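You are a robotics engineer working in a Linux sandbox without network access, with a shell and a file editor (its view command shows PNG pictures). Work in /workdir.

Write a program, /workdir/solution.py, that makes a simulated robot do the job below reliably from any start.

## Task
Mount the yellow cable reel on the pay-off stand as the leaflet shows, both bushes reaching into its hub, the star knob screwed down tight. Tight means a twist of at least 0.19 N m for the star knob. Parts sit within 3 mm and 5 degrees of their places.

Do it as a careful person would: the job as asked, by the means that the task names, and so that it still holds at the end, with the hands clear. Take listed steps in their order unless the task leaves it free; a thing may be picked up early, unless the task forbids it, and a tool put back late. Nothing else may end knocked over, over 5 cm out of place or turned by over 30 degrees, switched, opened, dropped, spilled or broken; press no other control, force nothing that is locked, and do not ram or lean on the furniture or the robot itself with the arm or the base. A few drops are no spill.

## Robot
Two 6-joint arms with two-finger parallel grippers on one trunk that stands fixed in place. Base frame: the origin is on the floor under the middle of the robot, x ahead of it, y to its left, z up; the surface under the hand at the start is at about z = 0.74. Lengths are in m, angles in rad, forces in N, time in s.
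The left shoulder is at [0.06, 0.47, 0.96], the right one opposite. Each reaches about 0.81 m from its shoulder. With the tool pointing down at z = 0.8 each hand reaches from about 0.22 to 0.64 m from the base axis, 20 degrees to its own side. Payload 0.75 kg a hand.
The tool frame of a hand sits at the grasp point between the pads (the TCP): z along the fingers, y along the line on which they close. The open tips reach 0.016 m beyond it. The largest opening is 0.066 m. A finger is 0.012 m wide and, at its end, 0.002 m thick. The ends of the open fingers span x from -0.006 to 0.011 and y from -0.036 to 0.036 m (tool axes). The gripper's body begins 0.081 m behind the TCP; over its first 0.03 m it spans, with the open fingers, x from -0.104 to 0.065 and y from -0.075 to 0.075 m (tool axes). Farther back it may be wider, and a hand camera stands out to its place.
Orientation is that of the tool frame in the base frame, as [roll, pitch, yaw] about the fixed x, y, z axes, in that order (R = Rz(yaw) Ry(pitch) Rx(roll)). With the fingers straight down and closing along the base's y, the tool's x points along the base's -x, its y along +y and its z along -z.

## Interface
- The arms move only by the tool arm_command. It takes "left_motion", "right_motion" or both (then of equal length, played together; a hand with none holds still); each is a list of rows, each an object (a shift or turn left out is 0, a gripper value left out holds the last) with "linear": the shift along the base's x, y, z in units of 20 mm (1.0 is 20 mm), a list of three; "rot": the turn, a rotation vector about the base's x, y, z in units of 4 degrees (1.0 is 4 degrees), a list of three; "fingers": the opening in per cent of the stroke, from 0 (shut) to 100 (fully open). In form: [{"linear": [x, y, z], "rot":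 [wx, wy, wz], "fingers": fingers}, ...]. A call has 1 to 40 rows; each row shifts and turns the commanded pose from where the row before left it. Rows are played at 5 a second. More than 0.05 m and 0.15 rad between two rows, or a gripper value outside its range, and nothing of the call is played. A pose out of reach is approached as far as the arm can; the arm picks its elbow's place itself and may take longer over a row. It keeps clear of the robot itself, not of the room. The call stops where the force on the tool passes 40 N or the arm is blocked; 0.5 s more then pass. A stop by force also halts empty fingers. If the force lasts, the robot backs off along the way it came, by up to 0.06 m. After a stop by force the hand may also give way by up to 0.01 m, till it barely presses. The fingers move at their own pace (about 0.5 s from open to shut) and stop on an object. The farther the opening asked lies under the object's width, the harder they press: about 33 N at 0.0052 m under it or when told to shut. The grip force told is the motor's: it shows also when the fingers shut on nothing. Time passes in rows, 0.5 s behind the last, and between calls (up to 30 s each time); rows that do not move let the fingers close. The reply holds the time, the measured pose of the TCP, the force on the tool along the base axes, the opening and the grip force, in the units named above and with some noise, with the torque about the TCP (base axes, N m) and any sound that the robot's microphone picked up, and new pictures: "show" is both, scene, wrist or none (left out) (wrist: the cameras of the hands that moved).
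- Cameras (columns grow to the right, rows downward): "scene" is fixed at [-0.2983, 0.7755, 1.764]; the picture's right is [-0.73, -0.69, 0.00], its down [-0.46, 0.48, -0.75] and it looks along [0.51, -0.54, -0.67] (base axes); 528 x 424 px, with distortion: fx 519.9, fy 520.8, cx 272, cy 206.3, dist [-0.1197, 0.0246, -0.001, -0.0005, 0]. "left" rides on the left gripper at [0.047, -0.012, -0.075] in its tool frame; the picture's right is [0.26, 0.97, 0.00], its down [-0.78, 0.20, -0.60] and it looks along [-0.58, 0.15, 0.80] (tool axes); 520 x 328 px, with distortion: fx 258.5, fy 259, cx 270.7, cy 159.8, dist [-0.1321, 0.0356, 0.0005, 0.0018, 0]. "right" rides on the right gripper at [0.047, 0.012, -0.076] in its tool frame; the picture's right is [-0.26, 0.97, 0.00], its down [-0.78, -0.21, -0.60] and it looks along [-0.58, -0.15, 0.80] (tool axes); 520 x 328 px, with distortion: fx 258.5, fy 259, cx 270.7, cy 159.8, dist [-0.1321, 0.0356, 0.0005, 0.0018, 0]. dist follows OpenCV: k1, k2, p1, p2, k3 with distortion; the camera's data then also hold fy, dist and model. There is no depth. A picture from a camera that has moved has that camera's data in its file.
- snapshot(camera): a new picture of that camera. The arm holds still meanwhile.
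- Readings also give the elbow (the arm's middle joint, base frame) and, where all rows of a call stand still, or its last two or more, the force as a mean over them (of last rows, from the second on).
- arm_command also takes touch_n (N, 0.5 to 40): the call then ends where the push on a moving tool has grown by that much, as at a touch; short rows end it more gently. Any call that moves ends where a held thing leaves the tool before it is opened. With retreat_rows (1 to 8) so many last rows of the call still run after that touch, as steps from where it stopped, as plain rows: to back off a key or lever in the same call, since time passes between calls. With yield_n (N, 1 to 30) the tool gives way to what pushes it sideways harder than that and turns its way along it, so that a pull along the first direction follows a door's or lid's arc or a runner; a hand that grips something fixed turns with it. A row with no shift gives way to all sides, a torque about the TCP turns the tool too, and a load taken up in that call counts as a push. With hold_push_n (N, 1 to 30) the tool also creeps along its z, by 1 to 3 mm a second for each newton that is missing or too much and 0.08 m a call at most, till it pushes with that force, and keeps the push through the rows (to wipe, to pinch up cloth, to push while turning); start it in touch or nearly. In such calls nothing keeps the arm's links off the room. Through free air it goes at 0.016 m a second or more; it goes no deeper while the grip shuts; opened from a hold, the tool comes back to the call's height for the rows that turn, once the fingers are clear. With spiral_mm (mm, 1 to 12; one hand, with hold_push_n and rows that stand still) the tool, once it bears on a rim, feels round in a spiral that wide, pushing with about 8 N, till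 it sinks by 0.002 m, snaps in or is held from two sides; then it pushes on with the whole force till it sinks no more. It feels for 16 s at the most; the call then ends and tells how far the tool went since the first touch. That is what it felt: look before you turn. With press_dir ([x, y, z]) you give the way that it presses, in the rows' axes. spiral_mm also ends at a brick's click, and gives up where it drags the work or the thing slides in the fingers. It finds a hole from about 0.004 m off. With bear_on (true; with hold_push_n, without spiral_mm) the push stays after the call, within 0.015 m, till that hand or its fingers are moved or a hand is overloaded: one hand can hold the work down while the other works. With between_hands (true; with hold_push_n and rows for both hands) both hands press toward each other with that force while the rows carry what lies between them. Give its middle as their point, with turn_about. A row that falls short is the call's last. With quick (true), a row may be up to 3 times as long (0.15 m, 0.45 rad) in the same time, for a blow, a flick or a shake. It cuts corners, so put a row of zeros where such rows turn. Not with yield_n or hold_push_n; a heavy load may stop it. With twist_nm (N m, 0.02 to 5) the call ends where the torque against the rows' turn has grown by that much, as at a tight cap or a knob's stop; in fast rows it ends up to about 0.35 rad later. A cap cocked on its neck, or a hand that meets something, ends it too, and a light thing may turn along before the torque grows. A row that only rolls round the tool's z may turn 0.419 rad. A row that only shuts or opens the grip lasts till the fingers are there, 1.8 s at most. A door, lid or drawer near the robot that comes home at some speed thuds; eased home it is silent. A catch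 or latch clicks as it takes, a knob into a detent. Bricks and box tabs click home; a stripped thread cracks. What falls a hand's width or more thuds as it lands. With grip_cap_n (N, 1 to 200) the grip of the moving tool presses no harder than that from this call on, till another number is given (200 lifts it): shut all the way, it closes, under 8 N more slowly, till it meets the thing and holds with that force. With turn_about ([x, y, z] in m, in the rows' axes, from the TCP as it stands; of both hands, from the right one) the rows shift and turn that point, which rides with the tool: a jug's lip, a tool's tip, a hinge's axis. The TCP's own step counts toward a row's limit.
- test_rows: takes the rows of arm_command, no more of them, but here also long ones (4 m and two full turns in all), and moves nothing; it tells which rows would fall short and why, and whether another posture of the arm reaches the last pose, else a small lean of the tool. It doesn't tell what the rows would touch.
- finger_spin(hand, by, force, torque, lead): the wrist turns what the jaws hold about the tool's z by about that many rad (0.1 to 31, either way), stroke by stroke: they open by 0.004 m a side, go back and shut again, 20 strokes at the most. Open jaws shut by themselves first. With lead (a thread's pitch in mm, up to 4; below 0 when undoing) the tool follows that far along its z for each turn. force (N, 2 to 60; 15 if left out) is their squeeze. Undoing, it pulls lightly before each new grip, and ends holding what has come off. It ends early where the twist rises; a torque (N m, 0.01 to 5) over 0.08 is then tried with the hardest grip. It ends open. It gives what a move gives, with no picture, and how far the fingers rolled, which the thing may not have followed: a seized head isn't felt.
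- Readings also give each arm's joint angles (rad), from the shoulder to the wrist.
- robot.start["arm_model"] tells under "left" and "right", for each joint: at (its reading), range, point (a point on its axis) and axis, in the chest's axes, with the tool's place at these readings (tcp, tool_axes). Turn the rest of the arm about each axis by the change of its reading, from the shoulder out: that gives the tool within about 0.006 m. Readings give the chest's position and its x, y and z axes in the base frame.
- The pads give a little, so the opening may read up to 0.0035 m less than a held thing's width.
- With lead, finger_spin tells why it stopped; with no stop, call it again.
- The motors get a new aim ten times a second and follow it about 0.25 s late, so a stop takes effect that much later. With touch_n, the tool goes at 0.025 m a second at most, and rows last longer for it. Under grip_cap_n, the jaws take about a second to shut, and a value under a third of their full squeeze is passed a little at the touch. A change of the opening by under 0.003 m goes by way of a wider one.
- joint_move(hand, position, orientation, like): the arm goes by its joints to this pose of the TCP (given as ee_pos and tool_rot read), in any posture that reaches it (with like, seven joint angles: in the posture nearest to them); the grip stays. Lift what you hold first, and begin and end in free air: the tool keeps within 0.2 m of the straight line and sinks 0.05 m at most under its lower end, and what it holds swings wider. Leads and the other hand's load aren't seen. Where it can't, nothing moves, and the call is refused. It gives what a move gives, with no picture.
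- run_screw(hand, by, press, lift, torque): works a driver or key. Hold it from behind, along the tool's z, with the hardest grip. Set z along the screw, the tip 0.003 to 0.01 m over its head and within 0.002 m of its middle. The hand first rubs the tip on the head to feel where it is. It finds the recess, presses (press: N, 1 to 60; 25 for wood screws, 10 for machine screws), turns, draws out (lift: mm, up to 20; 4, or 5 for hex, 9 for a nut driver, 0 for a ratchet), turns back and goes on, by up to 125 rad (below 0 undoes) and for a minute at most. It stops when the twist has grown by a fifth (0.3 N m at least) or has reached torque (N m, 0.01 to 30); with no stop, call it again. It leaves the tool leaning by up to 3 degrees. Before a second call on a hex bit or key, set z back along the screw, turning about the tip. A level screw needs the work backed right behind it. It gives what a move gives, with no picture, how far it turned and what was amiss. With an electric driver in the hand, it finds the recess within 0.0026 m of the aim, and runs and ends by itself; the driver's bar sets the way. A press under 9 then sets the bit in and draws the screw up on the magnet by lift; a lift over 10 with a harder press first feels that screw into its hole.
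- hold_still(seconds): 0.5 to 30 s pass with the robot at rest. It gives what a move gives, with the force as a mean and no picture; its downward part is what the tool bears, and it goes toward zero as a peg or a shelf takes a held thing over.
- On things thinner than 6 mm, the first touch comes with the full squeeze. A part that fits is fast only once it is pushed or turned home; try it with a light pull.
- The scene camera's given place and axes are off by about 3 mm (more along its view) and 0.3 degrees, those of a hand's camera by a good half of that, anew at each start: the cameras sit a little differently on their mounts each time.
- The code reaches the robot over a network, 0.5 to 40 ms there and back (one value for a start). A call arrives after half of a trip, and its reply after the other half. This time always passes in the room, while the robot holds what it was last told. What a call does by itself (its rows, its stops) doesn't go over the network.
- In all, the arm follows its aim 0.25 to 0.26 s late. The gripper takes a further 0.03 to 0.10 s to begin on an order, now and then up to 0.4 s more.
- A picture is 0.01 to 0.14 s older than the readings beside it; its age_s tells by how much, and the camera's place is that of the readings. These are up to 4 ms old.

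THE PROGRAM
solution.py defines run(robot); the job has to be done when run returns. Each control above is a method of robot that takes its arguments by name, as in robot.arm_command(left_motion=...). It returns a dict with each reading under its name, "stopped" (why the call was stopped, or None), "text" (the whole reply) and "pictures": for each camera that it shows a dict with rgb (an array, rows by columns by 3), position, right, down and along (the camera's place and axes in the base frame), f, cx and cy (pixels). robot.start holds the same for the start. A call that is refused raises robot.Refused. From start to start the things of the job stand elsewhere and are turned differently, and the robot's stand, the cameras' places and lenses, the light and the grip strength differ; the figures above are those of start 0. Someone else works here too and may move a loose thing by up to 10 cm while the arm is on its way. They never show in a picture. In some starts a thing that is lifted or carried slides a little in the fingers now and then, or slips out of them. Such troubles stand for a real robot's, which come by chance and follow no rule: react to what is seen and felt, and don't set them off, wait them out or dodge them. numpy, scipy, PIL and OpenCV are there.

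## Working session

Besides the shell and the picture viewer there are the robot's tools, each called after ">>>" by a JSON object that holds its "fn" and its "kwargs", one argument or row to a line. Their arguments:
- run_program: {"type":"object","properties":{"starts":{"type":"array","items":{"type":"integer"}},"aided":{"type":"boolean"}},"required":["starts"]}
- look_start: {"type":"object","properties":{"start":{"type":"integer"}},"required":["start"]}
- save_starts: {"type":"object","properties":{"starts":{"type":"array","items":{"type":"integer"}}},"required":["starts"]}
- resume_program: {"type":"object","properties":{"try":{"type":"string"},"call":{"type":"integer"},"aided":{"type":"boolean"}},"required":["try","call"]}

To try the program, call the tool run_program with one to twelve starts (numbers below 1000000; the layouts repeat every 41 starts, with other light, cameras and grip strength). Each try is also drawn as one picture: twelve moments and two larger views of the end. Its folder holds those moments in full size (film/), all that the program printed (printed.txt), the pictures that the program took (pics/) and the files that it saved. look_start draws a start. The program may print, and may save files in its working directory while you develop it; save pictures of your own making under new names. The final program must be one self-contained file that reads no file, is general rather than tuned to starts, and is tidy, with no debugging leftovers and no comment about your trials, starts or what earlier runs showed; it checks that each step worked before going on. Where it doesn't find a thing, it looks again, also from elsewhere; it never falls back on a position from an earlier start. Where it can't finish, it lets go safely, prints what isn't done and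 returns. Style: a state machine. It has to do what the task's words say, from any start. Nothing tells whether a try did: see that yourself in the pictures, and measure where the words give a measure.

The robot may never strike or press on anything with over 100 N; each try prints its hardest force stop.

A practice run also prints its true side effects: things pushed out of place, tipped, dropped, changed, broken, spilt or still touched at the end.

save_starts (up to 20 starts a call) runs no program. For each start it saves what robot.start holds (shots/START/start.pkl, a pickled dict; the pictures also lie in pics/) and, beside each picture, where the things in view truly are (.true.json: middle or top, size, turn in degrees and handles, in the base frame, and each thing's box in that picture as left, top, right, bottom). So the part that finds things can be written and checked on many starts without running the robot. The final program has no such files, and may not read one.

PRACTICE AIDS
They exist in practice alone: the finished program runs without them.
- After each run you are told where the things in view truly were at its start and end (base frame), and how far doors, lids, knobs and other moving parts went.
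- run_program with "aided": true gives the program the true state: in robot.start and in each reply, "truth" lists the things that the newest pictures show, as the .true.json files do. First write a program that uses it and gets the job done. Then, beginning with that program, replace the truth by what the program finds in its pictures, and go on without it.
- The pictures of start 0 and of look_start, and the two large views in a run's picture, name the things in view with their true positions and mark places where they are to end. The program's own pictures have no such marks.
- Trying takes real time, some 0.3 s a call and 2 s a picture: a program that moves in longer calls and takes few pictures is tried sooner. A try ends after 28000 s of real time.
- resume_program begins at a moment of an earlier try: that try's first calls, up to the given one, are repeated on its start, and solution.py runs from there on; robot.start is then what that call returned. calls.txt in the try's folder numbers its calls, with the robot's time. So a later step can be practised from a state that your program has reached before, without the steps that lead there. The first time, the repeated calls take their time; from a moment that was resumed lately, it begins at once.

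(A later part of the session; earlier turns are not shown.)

```bash
cd /workdir && cat src/40_find.py src/50_arm.py
```

```text
# ---------------------------------------------------------------- finding things

CELL = 2.5 * MM
MAP_X, MAP_Y = np.arange(0.10, 0.90 - CELL / 2, CELL), np.arange(-0.70, 0.70 - CELL / 2, CELL)


def level_grid(xs, ys, height):
    return np.stack(np.meshgrid(xs, ys, [TABLE_Z + height], indexing="ij"), -1)[:, :, 0]


def ramp(value, zero, one):
    return np.clip((value - zero) / (one - zero), 0, 1)


def materials(view):
    """How much each pixel looks like each material, judged by its tint against the table's."""
    red, green, blue = cv2.split(np.log(view.rgb + 8))
    tints = cv2.merge([red - green, blue - green, (red + green + blue) / 3])
    probes = level_grid(np.arange(0.2, 0.66, 0.015), np.arange(-0.5, 0.5, 0.015), 0.0)
    columns, rows = view.project(probes[view.shows(probes)]).astype(int).T
    samples = tints[rows, columns]
    if len(samples) < 40:
        return None
    bright = samples[samples[:, 2] > np.percentile(samples[:, 2], 85) - 0.35]
    warm = bright[bright[:, 0] - bright[:, 1] > np.percentile(bright[:, 0] - bright[:, 1], 75) - 0.05]
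    red, blue, light = cv2.split(tints - np.median(warm, 0))
    plain = ramp(np.abs(red + 0.04), 0.17, 0.11)
    glare = ramp(view.rgb.min(2), 244, 251)
    return {"table": ramp(np.hypot(red, blue), 0.07, 0.04) * ramp(light, -0.6, -0.4),
            "green": ramp(red, -0.14, -0.22) * ramp(light, -0.1, -0.25),
            "cork": ramp(blue, -0.09, -0.17) * ramp(red, 0.06, 0.14) * ramp(red, 0.5, 0.35),
            "red": ramp(red, 0.3, 0.5) * ramp(blue, -0.15, -0.05),
            "white": np.maximum(ramp(blue - red, 0.04, 0.09) * ramp(light, -0.35, -0.15) * plain, glare),
            "steel": ramp(light, -0.1, -0.4) * ramp(blue - red, 0.0, 0.04) * plain,
            "black": ramp(light, -0.45, -0.7) * ramp(blue, 0.03, 0.09) * plain}


class Map:
    """The materials in some pictures, each laid onto the level plane where it is expected over a floor."""
    heights = {"table": 0, "green": 10, "cork": 9, "red": 22, "white": 16, "steel": 12, "black": 64}

    def __init__(self, views, floor=0.0):
        self.floor = floor
        shape = (len(MAP_X), len(MAP_Y))
        sums = {name: np.zeros((*shape, 2), np.float32) for name in self.heights}
        coarse = [axis.reshape(-1, 4).mean(1) for axis in (MAP_X, MAP_Y)]
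        for view in views:
            found, clear = materials(view), view.clear_pixels()
            for name, share in (found or {}).items():
                points = level_grid(*coarse, floor + self.heights[name] * MM)
                sight = view.eye - points
                sharpness = (0.3 * sight[..., 2] / (sight * sight).sum(-1)) ** 3
                pixels = cv2.resize(view.project(points).astype(np.float32), shape[::-1])
                sharpness = cv2.resize(sharpness.astype(np.float32), shape[::-1])
                laid = cv2.remap(cv2.merge([share * clear, clear]), pixels, None, cv2.INTER_LINEAR)
                sums[name] += laid * sharpness[..., None]
        self.share = {name: both[..., 0] / (both[..., 1] + 0.003) for name, both in sums.items()}
        self.seen = {name: both[..., 1] / (both[..., 1] + 0.003) for name, both in sums.items()}
        self.ground = np.minimum(self.share["table"] + self.share["green"], 1)

    @staticmethod
    def mean(layer, region, reach):
        """For each cell, the layer's mean over the offsets (x, y) at which region holds."""
        ticks = np.arange(-round(reach / CELL), round(reach / CELL) + 1) * CELL
        kernel = region(*np.meshgrid(ticks, ticks, indexing="ij")).astype(np.float32)
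        return cv2.filter2D(layer, -1, kernel / kernel.sum(), borderType=cv2.BORDER_CONSTANT)

    def ring_mean(self, layer, inner, outer):
        return self.mean(layer, lambda x, y: (np.hypot(x, y) >= inner) & (np.hypot(x, y) <= outer), outer)

    def box_mean(self, layer, yaw, xs, ys):
        """The mean over a turned box that spans xs and, on either side, ys."""
        def region(x, y):
            along, across = x * np.cos(yaw) + y * np.sin(yaw), np.abs(y * np.cos(yaw) - x * np.sin(yaw))
            return (along >= xs[0]) & (along <= xs[1]) & (across >= ys[0]) & (across <= ys[1])
        return self.mean(layer, region, np.hypot(np.abs(xs).max(), ys[1]))

    def peak(self, score, yaw=0.0):
        i, j = np.unravel_index(score.argmax(), score.shape)
        return score[i, j], upright([MAP_X[i], MAP_Y[j], TABLE_Z + self.floor], yaw)

    def stand(self):
        """The rough pose of the green square plate, or None."""
        evidence = 2 * self.share["green"] - self.seen["green"]

        def best_at(yaw):
            inner, outer = Stand.half, Stand.half + 0.03
            fill, whole = (self.box_mean(evidence, yaw, (-half, half), (0, half)) for half in (inner, outer))
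            spill = (whole * outer ** 2 - fill * inner ** 2) / (outer ** 2 - inner ** 2)
            return self.peak(np.minimum(fill, -1.5 * spill) + 0.3 * (fill - spill), yaw)

        score, pose = max(map(best_at, np.arange(-45, 45, 7.5) * DEG), key=lambda found: found[0])
        return pose if score > 0.55 else None

    def leaflet(self):
        """The pose of the leaflet, from the table in front of it and beside it, or None."""
        def best_at(yaw):
            front = self.box_mean(self.ground, yaw, (-0.03, 0), (0, Leaflet.half))
            foot = self.box_mean(self.ground, yaw, (0, 0.03), (0, Leaflet.half))
            sides = self.box_mean(self.ground, yaw, (0, 0.03), (Leaflet.half, Leaflet.half + 0.03))
            paper = self.box_mean(self.share["white"], yaw, (0, 0.05), (0, Leaflet.half))
            return self.peak((front - foot + 0.6 * sides) * ramp(paper, 0.1, 0.3), yaw)

        pose = upright([0, 0, 0])
        for turns in (np.arange(-36, 37, 6), np.arange(-3, 4, 1.5)):
            score, pose = max(map(best_at, yaw_of(pose) + turns * DEG), key=lambda found: found[0])
        return pose if score > 0.7 else None

    def table_top(self):
        """The cells within the outline of the table, as far as it was seen."""
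        bare = cv2.morphologyEx((self.share["table"] > 0.7).astype(np.uint8), cv2.MORPH_OPEN, np.ones((5, 5)))
        outlines = cv2.findContours(bare, cv2.RETR_EXTERNAL, cv2.CHAIN_APPROX_SIMPLE)[0]
        large = [outline for outline in outlines if cv2.contourArea(outline) * CELL ** 2 > 0.03]
        if large:
            cv2.fillConvexPoly(bare, cv2.convexHull(np.vstack(large)), 2)
        return cv2.erode((bare == 2).astype(np.uint8), np.ones((9, 9))) > 0

    def spots(self, body, free, alone=True):
        """The likeliest poses of a body among the free cells, with their scores; alone: with ground round it."""
        share = self.share[body.material]
        around = 1.3 * body.radius + np.array([3, 10]) * MM
        score = self.ring_mean(share, *body.face) - self.ring_mean(share, *around)
        ground = self.ring_mean(self.ground, *around) / (self.ring_mean(self.seen["table"], *around) + 0.01)
        score, spots = score * free * (ramp(ground, 0.2, 0.7) if alone else 1), []
        for _ in range(3):
            spots.append(self.peak(score))
            score = score * (level_distance(level_grid(MAP_X, MAP_Y, 0.0), spots[-1][1][:3, 3]) > 1.5 * body.radius)
        return spots


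def locate(view, body, guess, reach):
    """Fit a body that stands within reach of the guess; if it looks large, its height and tilt too."""
    pose = search(view, body, guess, reach)
    if reach > 8 * MM:
        pose = search(view, body, pose, 3 * MM)
    fit = align(view, body, pose, body.spread(0.3, 3, 3, 1.5), (2, 1.5, 1.5))
    if fit.support < 0.8 and body.radius > 0.12 * np.linalg.norm(pose[:3, 3] - view.eye):
        others = [align(view, body, start, body.spread(2, 5, 5, 4), (12, 8, 5, 3, 2, 1.5, 1.5))
                  for start in (fit.pose, guess)]
        fit = max(fit, *others, key=lambda fit: fit.support * (fit.count > 20))
    return fit


def confirm(views, body, guess):
    """The body's pose near the guess and its outline's support, from the three best views of it."""
    rim = apply(guess, ring(body.radius, body.height, 12)[0])
    worth = [view.shows(rim).mean() ** 3 / np.linalg.norm(view.eye - guess[:3, 3]) for view in views]
    fits = [locate(views[k], body, guess, 4 * MM + 0.36 * body.radius)
            for k in np.argsort(worth)[::-1][:3] if worth[k] > 0.5 * max(worth)]
    if not fits:
        return guess, 0.0
    return max(fits, key=lambda fit: fit.count).pose, np.mean([fit.support for fit in fits])


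def attitudes(body):
    """Turns that sample how a body may lie; one on its side points toward the robot."""
    for tilt in np.arange(0, 91, 18) * DEG:
        count = int(20 * np.sin(tilt)) + 1
        for toward, yaw in product(np.arange(count) * 2 * np.pi / count, np.arange(0, body.symmetry + 1e-9, 0.27)):
            if tilt < 80 * DEG or np.cos(toward) < 0.01:
                yield rotation(heading(toward + np.pi / 2) * tilt) @ rotation(UP * yaw)


def merged(fits, guess):
    """The pose on which fits in several views agree."""
    floor = np.diag(np.r_[[1 * DEG] * 3, [0.7 * MM] * 3] ** 2)
    weights = [np.linalg.inv(np.linalg.inv(fit.information + np.eye(6) * 10) + floor) for fit in fits]
    pull = sum(weight @ step_between(guess, fit.pose) for weight, fit in zip(weights, fits))
    return nudged(guess, np.linalg.solve(sum(weights), pull))


def fit_in_space(views, body, place):
    """The pose of a body that lies anyhow with its middle near this place, and its outline's support."""
    def best_shift(pose, reach, step):
        ticks = np.arange(-reach, reach + step / 2, step)
        shifts = np.stack(np.meshgrid(ticks, ticks, ticks), -1).reshape(-1, 3)
        score = sum(edge_scores(view, body, pose, shifts, step) for view in views)
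        return score.max(), nudged(pose, np.r_[0, 0, 0, shifts[score.argmax()]])

    def about(middle, axes):
        return make_pose(middle - axes[:, 2] * body.height / 2, axes)

    def refined(pose):
        for spans in ((5, 3, 2), (3, 2, 1.5), (2, 1.5)):
            fits = [align(view, body, pose, [6 * DEG] * 3 + [2 * MM] * 3, spans) for view in views]
            pose = merged(fits, pose)
        fits = [align(view, body, pose, [0.5 * DEG] * 3 + [0.5 * MM] * 3, (2, 1.5)) for view in views]
        return pose, np.mean([fit.support for fit in fits])

    middle = body.middle(best_shift(about(place, np.eye(3)), 21 * MM, 3 * MM)[1])
    guesses = sorted((best_shift(about(middle, axes), 7.5 * MM, 2.5 * MM) for axes in attitudes(body)),
                     key=lambda guess: -guess[0])
    return max((refined(pose) for _, pose in guesses[:4]), key=lambda found: found[1])


def fit_stand(view, guess, bare=True, rough=False, hidden=None):
    """The stand's pose as it appears in this picture, or None."""
    spread = [(1.5 if bare else 0.3) * DEG] * 3 + [6 * MM] * 3
    wide = [6 * DEG] * 3 + [0.03] * 3 if rough else spread
    fit = align(view, Stand(bare, GREEN), guess, wide, (20, 14, 9, 6, 4, 2.5) if rough else (8, 5, 3), hidden)
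    if fit.support > 0.45:
        start = fit.pose if bare else nudged(guess, np.r_[0, 0, 0, fit.position - guess[:3, 3]])
        fit = align(view, Stand(bare, GREEN - 0.7 * BRIGHT), start, spread, (3, 2, 1.5, 1.5), hidden)
    return fit if fit.support > 0.55 and fit.count > 40 else None


def spring_seated(view, seat):
    """Whether both low flanks of the spring cover the smooth face of the bush in this pose."""
    toward = np.arctan2(*(view.eye - seat[:3, 3])[1::-1])

    def brightness(turns, radius, heights):
        points = seat[:3, 3] + heading(toward + turns * DEG)[:, None] * radius + UP * heights[:, None] * MM
        return view.colours(view.project(points)).mean(2)

    flanks = [brightness(side * np.arange(55, 91, 5), 12.5 * MM, np.arange(1, 6.0)) for side in (1, -1)]
    faces = [brightness(side * np.arange(40, 101, 10), 20 * MM, np.zeros(1)) for side in (1, -1)]
    return all(np.abs(flank / np.median(face) - 1).mean() > 0.1 for flank, face in zip(flanks, faces))


class Calibration:
    """The stand's pose and both arms' errors, fitted to all sightings of the stand."""
    floor = np.diag(np.r_[[0.15 * DEG] * 3, [0.3 * MM] * 3] ** 2)

    def __init__(self, arms):
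        self.arms, self.stand, self.sightings = arms, None, []

    def count(self, arm):
        return sum(sighting[0] is arm for sighting in self.sightings)

    def add(self, view, fit):
        """Take in a sighting and fit anew."""
        if self.stand is None:
            self.stand = upright([*fit.position[:2], TABLE_Z], yaw_of(fit.pose))
        turn = yaw_of(self.stand) - yaw_of(fit.pose)
        seen = fit.pose @ upright([0, 0, 0], turn - wrapped(turn, np.pi / 2))
        spread = np.linalg.inv(fit.information + np.eye(6) * 10) + self.floor
        weight = np.linalg.cholesky(np.linalg.inv(spread)).T
        self.sightings.append((view.arm, view.joints, view.pose, seen, weight))
        self.refit()

    def refit(self):
        """Gauss-Newton steps over the stand's place and turn and the errors of both arms."""
        size = len(ERROR_SPREAD)

        def miss(sighting, x):
            arm, joints, assumed, seen, weight = sighting
            stand = nudged(self.stand, np.r_[0, 0, x[2], x[:2], 0])
            camera = arm.camera_at(joints, arm.errors + x[3:])
            return weight @ step_between(seen, assumed @ inverse(camera) @ stand)

        prior = np.r_[1, 1, 1, np.tile(1 / ERROR_SPREAD ** 2, len(self.arms))]
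        for _ in range(3):
            normal = np.diag(prior)
            pull = -prior * np.concatenate([np.zeros(3)] + [arm.errors for arm in self.arms])
            for sighting in self.sightings:
                now = miss(sighting, np.zeros(3 + size))
                slopes = np.array([miss(sighting, e * 1e-6) - now for e in np.eye(3 + size)]).T / 1e-6
                own = np.r_[0:3, 3 + size * self.arms.index(sighting[0]) + np.arange(size)]
                trust = 1 / np.sqrt(1 + now @ now / 30)
                normal[np.ix_(own, own)] += trust * slopes.T @ slopes
                pull[own] -= trust * slopes.T @ now
            step = np.linalg.solve(normal, pull)
            self.stand = nudged(self.stand, np.r_[0, 0, step[2], step[:2], 0])
            for arm, change in zip(self.arms, step[3:].reshape(-1, size)):
                arm.errors = arm.errors + change


# ---------------------------------------------------------------- arms

class Trouble(Exception):
    """A step did not come out as planned."""


class Chain:
    """The six joints of an arm, from the model that the robot gives."""

    def __init__(self, model, chest):
        self.used = [i for i, axis in enumerate(model["axis"]) if np.linalg.norm(axis) > 0.5]
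        axes = np.array(model["axis"])[self.used] @ chest[:3, :3].T
        self.axes = axes / np.linalg.norm(axes, axis=1)[:, None]
        self.points = apply(chest, np.array(model["point"])[self.used])
        self.at = np.array(model["at"])[self.used]
        self.home = chest @ make_pose(model["tcp"], np.array(model["tool_axes"]).T)
        self.low, self.high = np.array(model["range"])[self.used].T
        self.shoulder = self.points[1]

    def forward(self, joints):
        """The tool's pose and the Jacobian (turn, then shift) at these joint angles."""
        turn, shift = np.eye(3), np.zeros(3)
        axes, points = np.empty((6, 3)), np.empty((6, 3))
        for i, change in enumerate(joints - self.at):
            axes[i], points[i] = turn @ self.axes[i], turn @ self.points[i] + shift
            turn = turn @ rotation(self.axes[i] * change)
            shift = points[i] - turn @ self.points[i]
        pose = np.eye(4)
        pose[:3, :3], pose[:3, 3] = turn @ self.home[:3, :3], turn @ self.home[:3, 3] + shift
        return pose, np.vstack([axes.T, np.cross(axes, pose[:3, 3] - points).T])

    def solve(self, goal, joints):
        """Joint angles near the given ones that reach the goal, or None."""
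        for _ in range(30):
            pose, jacobian = self.forward(joints)
            miss = step_between(pose, goal)
            if np.abs(miss).max() < 1e-6:
                return joints
            step = np.linalg.solve(jacobian.T @ jacobian + 1e-7 * np.eye(6), jacobian.T @ miss)
            joints = joints + step * min(1.0, 0.4 / np.abs(step).max())
            joints[2] = max(joints[2], ELBOW_STRAIGHT + 0.01)
        return None


ELBOW_STRAIGHT = 0.197
# Friction holds each joint back from its command by about this much.
DEAD_BAND = np.array([0.10, 0.75, 0.40, 0.12, 0.15, 0.14]) * DEG
# How far off the readings may be: joints, camera turn and shift, foot of the arm.
ERROR_SPREAD = np.r_[np.array([2, 1, 1, 3, 3, 2]) * DEG, [0.3 * DEG] * 3, [0.7 * MM] * 3, [3 * MM] * 3]
FULL_OPENING = 66 * MM
WRIST = np.array([0, 0, -0.2])
ROW_TIME, ROW_SHIFT, ROW_TURN = 0.2, 0.049, 0.148
PATH_TURN = 0.13


def rows_for(step):
    """The fewest equal rows that make this turn and shift."""
    count = int(max(np.linalg.norm(step[:3]) / ROW_TURN, np.linalg.norm(step[3:]) / ROW_SHIFT)) + 1
    return [{"linear": (step[3:] / count / 0.02).tolist(), "rot": (step[:3] / count / (4 * DEG)).tolist()}] * count


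def line(start, goal, speed):
    """Poses, one a row, that lead straight to the goal at about this speed (m/s)."""
    step = step_between(start, goal)
    count = int(max(np.linalg.norm(step[3:]) / (speed * ROW_TIME), np.linalg.norm(step[:3]) / PATH_TURN)) + 1
    return [nudged(start, step * (k + 1) / count) for k in range(count)]


def finger_row(opening):
    return {"fingers": 100 * min(opening / FULL_OPENING, 1.0)}


class HandView(View):
    """A picture from a hand, with the readings that go with it."""

    def __init__(self, picture, arm):
        super().__init__(picture, None, opening=arm.opening)
        self.arm, self.joints = arm, arm.joints
        self.place()

    def place(self):
        """Put the camera where the present calibration has it."""
        self.pose = self.arm.camera_at(self.joints, self.arm.errors)
        self.tool = self.arm.tool_at(self.joints, self.arm.errors)

    def shift(self, correction):
        self.pose, self.tool = correction @ self.pose, correction @ self.tool


class Arm:
    """One arm. All poses are true ones: the readings corrected by the estimated errors."""

    def __init__(self, robot, side):
        self.robot, self.side = robot, side
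        start = robot.start
        chest = make_pose(start["chest position"], np.array(start["chest axes"]).T)
        self.chain = Chain(start["arm_model"][side], chest)
        self.errors = np.zeros(len(ERROR_SPREAD))
        self.take(start)
        self.aim = self.joints
        self.told_mount = inverse(self.chain.forward(self.joints)[0]) @ camera_pose(start["pictures"][side])
        self.mount_information = np.eye(3) / (2 * MM) ** 2
        self.mount_shift = np.zeros(3)
        self.measure_mount(start["pictures"][side])
        # Where a part held over the spindle is seen to be, less where this arm has it.
        self.spindle_offset = np.zeros(3)
        self.laden = False

    def take(self, reply):
        """Store a reply's readings; the joints are refined from the finer tool pose."""
        roll, pitch, yaw = reply[self.side + "_tool_rot"]
        axes = rotation(UP * yaw) @ rotation([0, pitch, 0]) @ rotation([roll, 0, 0])
        told = np.array(reply[self.side + "_joint angles"])[self.chain.used]
        self.joints = self.refined(told, make_pose(reply[self.side + "_ee_pos"], axes))
        self.opening = reply[self.side + "_gripper_width"]
        self.force = np.array(reply[self.side + "_ft_force"])
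        self.torque = np.array(reply[self.side + "_torque"])
        self.stopped = reply["stopped"]

    def refined(self, joints, told_pose):
        pose, jacobian = self.chain.forward(joints)
        weight = np.array([0.3, 0.3, 0.3, 1, 1, 1])
        a, b = jacobian * weight[:, None], step_between(pose, told_pose) * weight
        return joints + np.linalg.solve(a.T @ a + 1e-4 * np.eye(6), a.T @ b)

    def tool_at(self, joints, errors):
        return nudged(self.chain.forward(joints + errors[:6])[0], np.r_[0, 0, 0, errors[12:]])

    def camera_at(self, joints, errors):
        mount = nudged(self.told_mount, errors[6:12] + np.r_[0, 0, 0, self.mount_shift])
        return self.tool_at(joints, errors) @ mount

    @property
    def pose(self):
        return self.tool_at(self.joints, self.errors)

    def joints_for(self, goal, near):
        """The joint readings at which the tool is truly at the goal, or None."""
        joints = self.chain.solve(nudged(goal, np.r_[0, 0, 0, -self.errors[12:]]), near + self.errors[:6])
        return None if joints is None else joints - self.errors[:6]

    def bearing(self, point):
        offset = np.asarray(point)[:2] - self.chain.shoulder[:2]
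        return np.arctan2(offset[1], offset[0])

    def radius(self, points):
        return level_distance(points, self.chain.shoulder)

    def stretch(self, goal):
        return np.linalg.norm(apply(goal, WRIST) - self.chain.shoulder)

    def reaches(self, goal, bend=25 * DEG):
        """Whether the goal is reached with a bent elbow and the wrist clear of its limits."""
        if not 0.2 < self.stretch(goal) < 0.61:
            return False
        wrist = apply(goal, WRIST)
        waist = self.bearing(wrist) * self.chain.axes[0, 2]
        roll = wrapped(yaw_of(goal) + np.pi - self.bearing(wrist))
        joints = self.joints_for(goal, np.array([waist, 0.4, 1.4, 0, 1.2, -roll * self.chain.axes[0, 2]]))
        return (joints is not None and joints[2] > ELBOW_STRAIGHT + bend and joints[4] > 0.3
                and abs(joints[3]) < 1.4 and np.all(joints > self.chain.low + 0.1)
                and np.all(joints < self.chain.high - 0.1))

    def command(self, rows, **options):
        self.take(self.robot.arm_command(**{self.side + "_motion": rows}, **options))
        if self.stopped or "hold_push_n" in options:
            self.aim = self.joints

    def follow(self, path, rest=0, fingers=None, free=True, **options):
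        """Play tool poses, one a row, leading each joint by its dead band.

        In free air a stop is a trouble, and what the arm misses is made up for in its next
        move; against something (free is False) neither holds.
        """
        start, joints, aim = self.joints, self.joints, self.aim
        band = DEAD_BAND * [1, 1.35 if self.laden else 1, 1, 1, 1, 1]
        lag, sense = np.clip(aim - joints, -band, band), np.zeros(6)
        rows = [] if fingers is None else [finger_row(fingers)]
        for goal in path:
            ahead = self.joints_for(goal, joints)
            if ahead is None:
                raise Trouble(f"the {self.side} hand cannot reach a pose on its way")
            sense = np.where(np.abs(ahead - joints) > 0.03 * DEG, np.sign(ahead - joints), sense)
            joints, before = ahead, self.chain.forward(aim)[0]
            aim = ahead + np.where(sense == 0, lag, sense * band)
            rows += rows_for(step_between(before, self.chain.forward(aim)[0]))
        rows += [{}] * rest
        for first in range(0, len(rows), 40):
            self.command(rows[first:first + 40], **options)
            if self.stopped and free:
                raise Trouble(f"the {self.side} arm was stopped: {self.stopped}")
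            if self.stopped:
                return
        self.aim = aim
        if free:
            moved = self.joints - start
            lag = np.where(sense == 0, np.sign(moved), sense) * band
            held_back = np.clip(aim - self.joints, -band, band)
            self.aim = self.joints + np.where(np.abs(moved) > 0.1 * DEG, lag, held_back)

    def move(self, goal, speed, **options):
        self.follow(line(self.pose, goal, speed), **options)

    def rise(self, goal, speed):
        """Lift the tool to the goal; where the arm is too short for that, it leans outward."""
        outward = np.r_[heading(self.bearing(goal[:3, 3]) - np.pi / 2) * DEG, 0, 0, 0]
        goals = [nudged(goal, outward * lean) for lean in range(30)]
        self.move(next((pose for pose in goals if self.stretch(pose) < 0.598), goal), speed)

    def settle(self, goal, within, slack, held=np.eye(4), tries=5):
        """Correct until the tool, or the pose held in it, is within and slack of its goal.

        within counts sideways and slack in height. The shoulder and the elbow stick most,
        so they are left alone where the other joints will do; a laden shoulder is never raised.
        """
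        allowed = np.r_[[1.2 * DEG] * 3, within, within, slack]
        weight = np.array([1, 1, 1, 3, 3, 1])
        for _ in range(tries):
            now = self.pose
            miss = step_between(now @ held, goal @ held) / allowed
            if max(np.linalg.norm(miss[:3]), np.linalg.norm(miss[3:5]), abs(miss[5])) < 1:
                return
            jacobian = self.chain.forward(self.joints + self.errors[:6])[1]
            jacobian[3:] += np.cross(jacobian[:3].T, now[:3, :3] @ held[:3, 3]).T
            jacobian = jacobian / allowed[:, None]
            for used in ([0, 3, 4, 5], [0, 2, 3, 4, 5], [0, 1, 2, 3, 4, 5]):
                step = np.zeros(6)
                step[used] = np.linalg.lstsq(jacobian[:, used] * weight[:, None], miss * weight, rcond=None)[0]
                if step[1] >= 0 or not self.laden:
                    change = step
                if np.abs(miss - jacobian @ change).max() < 0.6:
                    break
            self.follow([self.tool_at(self.joints + 0.8 * change, self.errors)], rest=1)

    def grip(self, opening, **options):
        self.command([finger_row(opening)], **options)

    def look(self):
        """A picture from this hand at rest."""
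        reply = self.robot.arm_command(**{self.side + "_motion": [{}]}, show="wrist")
        self.take(reply)
        picture = reply["pictures"].get(self.side) or self.robot.snapshot(camera=self.side)["pictures"][self.side]
        if self.opening > FULL_OPENING - 2 * MM:
            self.measure_mount(picture)
        return HandView(picture, self)

    def measure_mount(self, picture):
        """Find how the camera sits on its mount from the open fingers in its picture."""
        view = View(picture, nudged(self.told_mount, np.r_[0, 0, 0, self.mount_shift]))
        known = np.trace(self.mount_information) > 1e8
        spans = (2.5, 1.5) if known else (16, 10, 6, 3, 1.5)
        fit = align(view, Fingers(self.opening), np.eye(4), [1e-6] * 3 + [3 * MM] * 3, spans)
        if fit.support > 0.6:
            self.mount_information += fit.information[3:, 3:]
            self.mount_shift -= np.linalg.solve(self.mount_information, fit.information[3:, 3:] @ fit.position)
```

```bash
cd /workdir && cat src/60_plan.py
```

```text
# ---------------------------------------------------------------- the parts and the room round them

FINGER_TIP, PAD_MIDDLE, PAD_EDGE = 16 * MM, 3.7 * MM, 8.4 * MM
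# The gripper's rail, motor and two camera housings: lowest and highest corners in the tool frame.
HAND_BOXES = np.array([[(-35, -75, -111), (35, 75, -81)], [(-35, -35, -200), (40, 35, -111)],
                       [(-108, -26, -145), (-35, 26, -98)], [(30, -32, -100), (66, 32, -62)]]) * MM
# The platform that carries the arms.
PLATFORM_FRONT, PLATFORM_TOP = 0.185, 0.82


# How a body is gripped, in mm: how far behind their tips the fingers meet it, their lowest corner
# above its underside, their opening on it, and how wide they come.
HOLDS = {DISC: (4, 1.5, 54, 66), NECK_UP_BUSH: (6, 11.5, 27, 46), NECK_DOWN_BUSH: (6, 12, 51, 66),
         REEL: (10, 46, 37, 52), SPRING: (8, 6, 26.5, 46), KNOB: (8, 9, 45.5, 64), HUB_UP_KNOB: (6, 15.3, 29, 46)}
# A body that seems to tilt by less than this stands level.
LEVEL = 8 * DEG


class Part:
    """A part, with the height of its underside when mounted (mm) and its bodies: right way up, then upside down."""

    def __init__(self, name, seat, *bodies):
        self.name, self.seat, self.bodies = name, seat * MM, bodies
        self.mounted = False
        # From when it is lifted until it is set down or seen again, it may tumble.
        self.lifted = False
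        self.lie(bodies[0], None)

    def lie(self, body, pose):
        self.body, self.pose = body, pose
        self.depth, self.low, self.width, self.opening = np.array(HOLDS[body]) * MM

    @property
    def upside_down(self):
        return self.body is not self.bodies[0]

    def grasp(self, place, yaw, lean, pad=PAD_MIDDLE):
        """The tool's pose that grips the part when it stands level with its underside at this place."""
        axes = tool_axes(yaw, lean)
        position = place - axes @ [pad, 0, FINGER_TIP - self.depth]
        low = self.low + (6 * MM * ramp(lean, 35 * DEG, 45 * DEG) if self.body is REEL else 0)
        corner = PAD_EDGE if lean >= 0 else 2 * PAD_MIDDLE - PAD_EDGE
        position[2] = place[2] + low - (axes @ [corner, 0, FINGER_TIP])[2]
        return make_pose(position, axes)

    def grasp_in(self, pose, yaw, lean):
        """The grasp on the part in this pose; it tips with the part."""
        if tilt_of(pose) < LEVEL:
            return self.grasp(apply(pose, UP * self.low) - UP * self.low, yaw, lean)
        return tipping_of(pose) @ self.grasp(np.zeros(3), yaw, lean)

    def backed_off(self, grasp):
        """The pose behind a grasp from which the hand's camera sees the whole part."""
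        return grasp @ make_pose([0, 0, -35 * MM - 0.45 * self.body.radius])


def make_parts():
    """The parts in the leaflet's order."""
    return [Part("cork disc", 20, DISC), Part("lower bush", 29, NECK_UP_BUSH, NECK_DOWN_BUSH),
            Part("reel", 39, REEL), Part("upper bush", 91, NECK_DOWN_BUSH, NECK_UP_BUSH),
            Part("spring", 115, SPRING), Part("star knob", 138, KNOB, HUB_UP_KNOB)]


def box_surface(low, high, spacing=12 * MM):
    ticks = [np.linspace(a, b, int((b - a) / spacing) + 2) for a, b in zip(low, high)]
    grid = np.stack(np.meshgrid(*ticks), -1).reshape(-1, 3)
    return grid[np.any(np.isclose(grid, low) | np.isclose(grid, high), 1)]


HAND_BODY = np.vstack([box_surface(*box) for box in HAND_BOXES])


def finger_points(opening):
    """Points on both fingers in the tool frame."""
    points = []
    for back in np.array([0, 4, 8, 14, 22, 32, 44, 56, 70, 82, 94]) * MM:
        taper = min(back, 62 * MM)
        for x in np.linspace(-1 * MM - 0.36 * taper, PAD_EDGE + 0.43 * taper, 3):
            for y in (opening / 2, opening / 2 + 2.8 * MM + 0.43 * back):
                points += [(x, y, FINGER_TIP - back), (x, -y, FINGER_TIP - back)]
    return np.array(points)


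class Room:
    """What stands on the table, as far as it is known."""

    def __init__(self, calibration, parts):
        self.calibration, self.parts = calibration, parts
        self.leaflet, self.table_top = None, None
        # Places where putting a part down did not work.
        self.barred = []

    @property
    def stand(self):
        return self.calibration.stand

    @property
    def foot(self):
        return self.stand[:3, 3]

    def on_spindle(self, pose):
        return level_distance(pose[:3, 3], self.foot) < 12 * MM

    def distance(self, points, spare=None):
        """How far points are from the robot's platform and all on the table but the spared part."""
        gaps = [outside(points[..., 0] - PLATFORM_FRONT, points[..., 2] - PLATFORM_TOP)]
        if self.stand is not None:
            x, y, z = np.moveaxis(apply(inverse(self.stand), points), -1, 0)
            gaps += [outside(np.abs(x) - Stand.half, np.abs(y) - Stand.half, z - Stand.plate),
                     outside(np.hypot(x, y) - 30 * MM, z - Stand.collar),
                     outside(np.hypot(x, y) - 8 * MM, z - Stand.top)]
        for part in self.parts:
            if part.pose is not None and part is not spare:
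                top = part.pose[2, 3] + part.body.height
                gaps.append(outside(level_distance(points, part.pose[:3, 3]) - part.body.radius,
                                    points[..., 2] - top))
        if self.leaflet is not None:
            gaps.append(Leaflet.distance(apply(inverse(self.leaflet), points)))
        return np.min(gaps, 0)

    def clearance(self, arm, tool, opening, spare=None):
        """The gap round the fingers, the hand and the forearm; the last two get more room."""
        body, fingers = apply(tool, HAND_BODY), apply(tool, finger_points(opening))
        wrist = apply(tool, WRIST)
        forearm = np.linspace(wrist, (wrist + arm.chain.shoulder + 0.1 * UP) / 2, 12)
        return min(self.distance(body, spare).min() - 4 * MM, body[:, 2].min() - TABLE_Z - 4 * MM,
                   self.distance(forearm, spare).min() - 40 * MM, self.distance(fingers, spare).min())

    def take_in(self, views, sought):
        """Find those of the sought parts that stand level in these pictures; returns them."""
        for view in views:
            view.place()
        chart = Map(views)
        if self.leaflet is None:
            self.leaflet = chart.leaflet()
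        self.table_top = chart.table_top() | (False if self.table_top is None else self.table_top)
        cells = level_grid(MAP_X, MAP_Y, 5 * MM)
        free = self.table_top & (level_distance(cells, self.foot) > 40 * MM)
        if self.leaflet is not None:
            free &= Leaflet.distance(apply(inverse(self.leaflet), cells)) > 5 * MM
        found, loose = [], [part for part in self.parts if not part.mounted]
        for part in sorted(loose, key=lambda part: (part in sought, -part.body.radius)):
            pose = self.pick_out(chart, views, part.body, free) if part in sought else part.pose
            if pose is not None:
                part.pose = pose
                found += [part] * (part in sought)
                free &= level_distance(cells, pose[:3, 3]) > part.body.radius + 8 * MM
        return found

    def pick_out(self, chart, views, body, free):
        """The pose of a body whose colour and outline both show, or None."""
        rivals = [part.body for part in self.parts if part.body.material == body.material]
        for score, spot in chart.spots(body, free):
            if score < 0.25:
                break
            if np.abs(apply(inverse(self.stand), spot[:3, 3])[:2]).max() < Stand.half - 0.5 * body.radius:
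                spot = raised(spot, Stand.plate)
            fits = {rival: confirm(views, rival, spot) for rival in rivals}
            pose, support = fits[body]
            if support > 0.6 and support == max(fit[1] for fit in fits.values()):
                return upright([*pose[:2, 3], spot[2, 3]], yaw_of(pose))
        return None

    def likely_places(self, views, part):
        """Where a part's colour shows, on the table or on top of the mounted reel; the clearest first."""
        spots = []
        tops = [other.seat + REEL.height for other in self.parts if other.mounted and other.body is REEL]
        for floor in (0.0, *tops):
            cells = level_grid(MAP_X, MAP_Y, floor + 15 * MM)
            free = level_distance(cells, self.foot) < REEL.radius + 10 * MM if floor else self.table_top
            free = free & (self.distance(cells, part) > 3 * MM)
            spots += Map(views, floor).spots(part.body, free, alone=False)
        return [part.body.middle(spot) for score, spot in sorted(spots, key=lambda found: -found[0]) if score > 0.2]

    def make_out(self, views, part, place):
        """Find how a part lies that has its middle near this place; tells whether it is there."""
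        fits = {body: fit_in_space(views, body, place) for body in (part.bodies if part.lifted else [part.body])}
        body = max(fits, key=lambda body: fits[body][1] + 0.02 * (body is part.bodies[0]))
        pose, support = fits[body]
        if support < 0.55:
            return False
        if tilt_of(pose) < (3 * LEVEL if body is SPRING else LEVEL):
            pose = upright(body.middle(pose) - UP * body.height / 2, yaw_of(pose))
        for floor in (0.0, Stand.plate):
            if abs(body.lowest(pose) - floor) < 4 * MM:
                pose = raised(pose, floor - body.lowest(pose))
        part.lie(body, pose)
        part.lifted = False
        return True


# ---------------------------------------------------------------- planning

# The height at which things pass over the spindle.
CARRY = Stand.top + 26 * MM
FLANGE_OPENING = 43 * MM
LEANS = np.arange(0, 46, 5) * DEG
# The hand's lean on a part that it turns over, and the tilt at which it leaves it; the best first.
TURNS_OVER = np.array([(-48, 108), (55, 105), (-48, 105), (50, 100), (-45, 100), (45, 95)]) * DEG
# Least elbow bend at the spindle and elsewhere, least gap round the hand, and the greatest radius
# at which the shoulder lifts the reel with an upright hand: first with ease, then at the limit.
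Margins = namedtuple("Margins", "spindle_bend bend gap lift")
MARGINS = [Margins(48 * DEG, 36 * DEG, 3 * MM, 0.53), Margins(38 * DEG, 24 * DEG, 0.5 * MM, 0.55)]
Grip = namedtuple("Grip", "cost arm lean yaw")
# A part, its grip and, if it has to be put down for another grip, the pose and yaw for that.
Plan = namedtuple("Plan", "part grip stop stop_yaw")


def best_grip(room, arm, part, pose, lean, margins, taking=True):
    """The best grip at this lean for taking the part in this pose, or for leaving it there, or None."""
    place = pose[:3, 3]
    tipped = tilt_of(pose) > LEVEL
    if arm.radius(place) > 0.61 + 0.2 * (tipped or abs(np.sin(lean))):
        return None
    bearing = arm.bearing(place)
    turns = np.arange(-120, 121, 10) * DEG
    if taking and part.body is KNOB:
        turns = knob_grip_turn(pose, bearing) + np.arange(-4, 5) * 30 * DEG
    if taking and part.body is REEL and not room.on_spindle(pose):
        turns = turns[arm.radius(place) < margins.lift + 0.1 * np.sin(lean) * np.cos(turns)]
    options = []
    for turn in turns:
        tool = part.grasp_in(pose, bearing + turn, lean)
        slant, roll = np.pi - tilt_of(tool), np.arcsin(min(abs(tool[2, 1]), 1.0))
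        if slant > 62 * DEG or roll > 20 * DEG:
            continue
        if tipped and apply(tool, finger_points(part.opening))[:, 2].min() < TABLE_Z + 1 * MM:
            continue
        gap = min(room.clearance(arm, spot, part.opening, part) for spot in (tool, part.backed_off(tool)))
        if gap > margins.gap:
            cost = 30 * MM / min(gap, 15 * MM) + abs(turn) / (40 * DEG) + (slant + 2 * roll) / (10 * DEG)
            options.append((cost, turn, tool))
    for cost, turn, tool in sorted(options, key=lambda option: option[0]):
        ways = (tool, part.backed_off(tool), raised(tool, max(TABLE_Z + CARRY - place[2], 0)))
        if all(arm.reaches(way, margins.bend) for way in ways):
            return Grip(cost, arm, lean, bearing + turn)
    return None


def knob_grip_turn(pose, yaw):
    """The least turn from this yaw at which the fingers lie flat on the knob's lobes."""
    return wrapped(spin_of(pose) + 15 * DEG - yaw, 30 * DEG)


def cheapest(grips, count=3):
    """The cheapest of the first few grips that exist, or None."""
    return min(islice(filter(None, grips), count), key=lambda grip: grip.cost, default=None)


def mounting_grip(room, arm, part, pose, margins):
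    """The best grip with which this arm can take the part and bring it onto the spindle."""
    def reaches_spindle(lean):
        tools = [part.grasp(room.foot + UP * height, arm.bearing(room.foot), lean)
                 for height in (CARRY, max(part.seat, 50 * MM))]
        return all(arm.reaches(tool, margins.spindle_bend) for tool in tools)

    return cheapest(best_grip(room, arm, part, pose, lean, margins) for lean in LEANS if reaches_spindle(lean))


def free_places(room, part, arms, play=0.0):
    """Poses on the table where the part has room, with this play, and these arms have it handy; the best first."""
    edge = cv2.distanceTransform(np.pad(room.table_top, 1).astype(np.uint8), cv2.DIST_L2, 5)[1:-1, 1:-1]
    edge = edge * CELL - 2 * play
    places = level_grid(MAP_X, MAP_Y, 0.0)[::6, ::6][edge[::6, ::6] > max(0.45 * part.body.radius, 30 * MM)]
    gap = room.distance(places, part) - part.body.radius - play
    for place in room.barred:
        gap[level_distance(places, place) < 30 * MM] = 0
    cost = sum((np.abs(arm.radius(places) - 0.45) / 0.15) ** 2 for arm in arms) + 40 * MM / np.clip(gap, MM, 0.05)
    return [upright(places[k]) for k in np.argsort(cost) if gap[k] > 8 * MM][:36]


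def direct_plan(room, arms, part, margins):
    """The plan by which one arm takes the part and mounts it, or None."""
    if tilt_of(part.pose) > 35 * DEG:
        return None
    grip = cheapest(mounting_grip(room, arm, part, part.pose, margins) for arm in arms)
    return grip and Plan(part, grip, None, None)


def relay_plan(room, arms, part, margins):
    """The plan by which the part is first put down where it can be taken better, or None."""
    taker = min(arms, key=lambda arm: arm.radius(room.foot))
    leans = LEANS if tilt_of(part.pose) < LEVEL else np.r_[LEANS, -LEANS[1:]]
    for giver in sorted(arms, key=lambda arm: arm.radius(part.pose[:3, 3])):
        takes = list(filter(None, (best_grip(room, giver, part, part.pose, lean, margins) for lean in leans)))
        for place in free_places(room, part, (giver, taker)) if takes else ():
            for take in sorted(takes, key=lambda grip: grip.cost):
                put = best_grip(room, giver, part, place, take.lean, margins, taking=False)
                if put and mounting_grip(room, taker, part, place, margins):
                    return Plan(part, take, place, put.yaw)
                if put:
                    break
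    return None


def turning_plan(room, arms, part, margins):
    """The plan by which a part that lies upside down is tipped over its rim, or None."""
    def leaving(arm, place, yaw, lean, tilt):
        pose = make_pose(place[:3, 3], rotation(heading(yaw + np.pi / 2) * np.sign(lean) * tilt))
        pose = raised(pose, -part.body.lowest(pose))
        return pose, best_grip(room, arm, part, pose, lean, margins, taking=False)

    for (lean, tilt), arm in product(TURNS_OVER, arms):
        take = best_grip(room, arm, part, part.pose, lean, margins)
        places = free_places(room, part, [arm], play=30 * MM)[::3] if take else []
        for place, turn in product(places, np.array([90, -90, 60, -60, 30, -30, 0]) * DEG):
            yaw = arm.bearing(place[:3, 3]) + turn
            stop, put = leaving(arm, place, yaw, lean, tilt)
            # Should it stay on its rim, the hand has to get at it from the other side.
            if put and leaving(arm, place, yaw, -np.sign(lean) * 45 * DEG, 90 * DEG)[1]:
                return Plan(part, take, stop, put.yaw)
    return None


def shut_in(room, arms, reel):
    """The loose parts that no hand could take with ease once the reel is on the stand."""
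    now, reel.pose = reel.pose, raised(room.stand, reel.seat)
    parts = [part for part in room.parts if not part.mounted and part is not reel and part.pose is not None
             and not any(best_grip(room, arm, part, part.pose, lean, MARGINS[0]) for lean in LEANS for arm in arms)]
    reel.pose = now
    return parts


def make_plan(room, arms, part):
    """How to go on with the part that is next; a part that it would shut in is moved first."""
    early = shut_in(room, arms, part) if part.body is REEL and not room.on_spindle(part.pose) else []
    tries = [(relay_plan, other, margins) for other in early for margins in MARGINS]
    if part.upside_down:
        tries += [(kind, part, margins) for kind in (turning_plan, relay_plan) for margins in MARGINS]
    else:
        tries += [(kind, part, margins) for margins in MARGINS for kind in (direct_plan, relay_plan)]
    for kind, subject, margins in tries:
        plan = kind(room, arms, subject, margins)
        if plan:
            return plan
    raise Trouble(f"no hand can take the {part.name} where it lies")


def holding(held, pose, yaw):
    """The tool's pose, heading for yaw, that holds a part with the place and the axis of this pose."""
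    closing = held[1, :3]
    return tipping_of(pose) @ upright([0, 0, 0], yaw + np.arctan2(closing[0], closing[1])) @ inverse(held)


def viewpoint(arm, target, distance, turn, lean):
    """A tool pose, leaning no less than asked, that shows the target between the fingers."""
    for more in LEANS:
        axes = tool_axes(arm.bearing(target) + turn, lean + more)
        position = target - axes @ (np.array([-0.45, 0, 0.89]) * distance + [0.047, 0, -0.075])
        position[2] = max(position[2], TABLE_Z + CARRY + 20 * MM)
        if arm.reaches(make_pose(position, axes)):
            return make_pose(position, axes)
    return None


def swing(arm, start, goal, inward, speed):
    """Poses from start to goal round the arm's shoulder, drawn this far inward on the way."""
    def polar(pose):
        bearing = arm.bearing(pose[:3, 3])
        turn = wrapped(yaw_of(pose) + np.pi - bearing)
        lean = rotation(-UP * (bearing + turn)) @ pose[:3, :3]
        return np.array([bearing, arm.radius(pose[:3, 3]), pose[2, 3], turn]), lean

    (first, first_lean), (last, last_lean) = polar(start), polar(goal)
    change, tilt = last - first, rotation_vector(last_lean @ first_lean.T)
    length = np.linalg.norm(change[:3] * [max(first[1], last[1]), 1, 1]) + inward
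    count = int(max(length / (speed * ROW_TIME), np.hypot(change[0] + change[3], np.linalg.norm(tilt)) / PATH_TURN))
    path = []
    for share in np.linspace(0, 1, count + 2)[1:]:
        bearing, radius, height, turn = first + share * change
        position = arm.chain.shoulder + heading(bearing) * (radius - inward * np.sin(np.pi * share))
        axes = rotation(UP * (bearing + turn)) @ rotation(tilt * share) @ first_lean
        path.append(make_pose([*position[:2], height], axes))
    return path


def travel(room, arm, goal, part=None, held=None, speed=0.2):
    """Go up, across above everything, and down to the goal; an empty hand opens on the way."""
    def lifted(tool):
        underside = tool[2, 3] - 22 * MM if part is None else (tool @ held)[2, 3]
        return raised(tool, max(TABLE_Z + CARRY - underside, 0))

    def gap(path):
        gaps = [room.clearance(arm, tool, FULL_OPENING, part) for tool in path]
        if part is not None:
            rim = ring(part.body.radius, 0.0, 16)[0]
            gaps += [room.distance(apply(tool @ held, rim), part).min() for tool in path]
        return min(*gaps, 10 * MM)

    if lifted(arm.pose)[2, 3] > arm.pose[2, 3] + 5 * MM:
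        arm.rise(lifted(arm.pose), 0.12)
    if part is None and arm.opening < FULL_OPENING - 2 * MM:
        arm.grip(FULL_OPENING)
    step = step_between(arm.pose, lifted(goal))
    if np.linalg.norm(step[3:]) > 5 * MM or np.linalg.norm(step[:3]) > 2 * DEG:
        ways = [swing(arm, arm.pose, lifted(goal), inward, speed) for inward in (0, 0.05, 0.1, 0.15)]
        arm.follow(max(ways, key=gap))
    if goal[2, 3] < lifted(goal)[2, 3] - 5 * MM:
        arm.move(goal, 0.12)


def plan_flange_grasp(room, arms, reel):
    """An arm and its grasp across the mounted reel's upper flange, one finger in the reel's well."""
    options = product(LEANS, np.arange(-60, 61, 15) * DEG, (1, -1), arms)
    for lean, turn, side, arm in sorted(options, key=lambda option: 4 * option[0] + abs(option[1])):
        yaw = arm.bearing(room.foot) + turn
        axes = tool_axes(yaw, lean)
        place = room.foot + heading(yaw + side * np.pi / 2) * 64 * MM + UP * (reel.seat + reel.body.height - 7 * MM)
        grasp = make_pose(place - axes @ [PAD_MIDDLE, 0, FINGER_TIP], axes)
        if (arm.reaches(grasp, 44 * DEG) and arm.reaches(raised(grasp, 0.09))
                and room.clearance(arm, grasp, FLANGE_OPENING, reel) > 0.5 * MM):
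            return arm, grasp
    raise Trouble("no hand can take the reel by its flange")


Strokes = namedtuple("Strokes", "arm lean half")


def knob_grasp(knob, strokes, centre, turn):
    """The grasp on the knob at a turn from the arm's bearing; an upright hand rolls on its axis."""
    yaw = strokes.arm.bearing(centre) + turn
    return knob.grasp(centre, yaw, strokes.lean, PAD_MIDDLE if strokes.lean else 0.0)


def plan_strokes(room, arms, knob):
    """The arm, its lean and its stroke to either side for turning the knob: wide and upright."""
    options = [Strokes(arm, lean, half * DEG) for arm in sorted(arms, key=lambda arm: arm.radius(room.foot))
               for lean in LEANS for half in (120, 90, 75, 60, 45, 30)]
    for strokes in sorted(options, key=lambda strokes: 240 * DEG / strokes.half + strokes.lean / (10 * DEG)):
        tools = [knob_grasp(knob, strokes, room.foot + UP * (knob.seat + 5 * MM), turn)
                 for turn in np.linspace(-strokes.half, strokes.half, 9)]
        if all(strokes.arm.reaches(tool, 36 * DEG) and room.clearance(strokes.arm, tool, FULL_OPENING, knob) > 2 * MM
               for tool in tools):
            return strokes
    raise Trouble("no hand can turn the star knob")
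```

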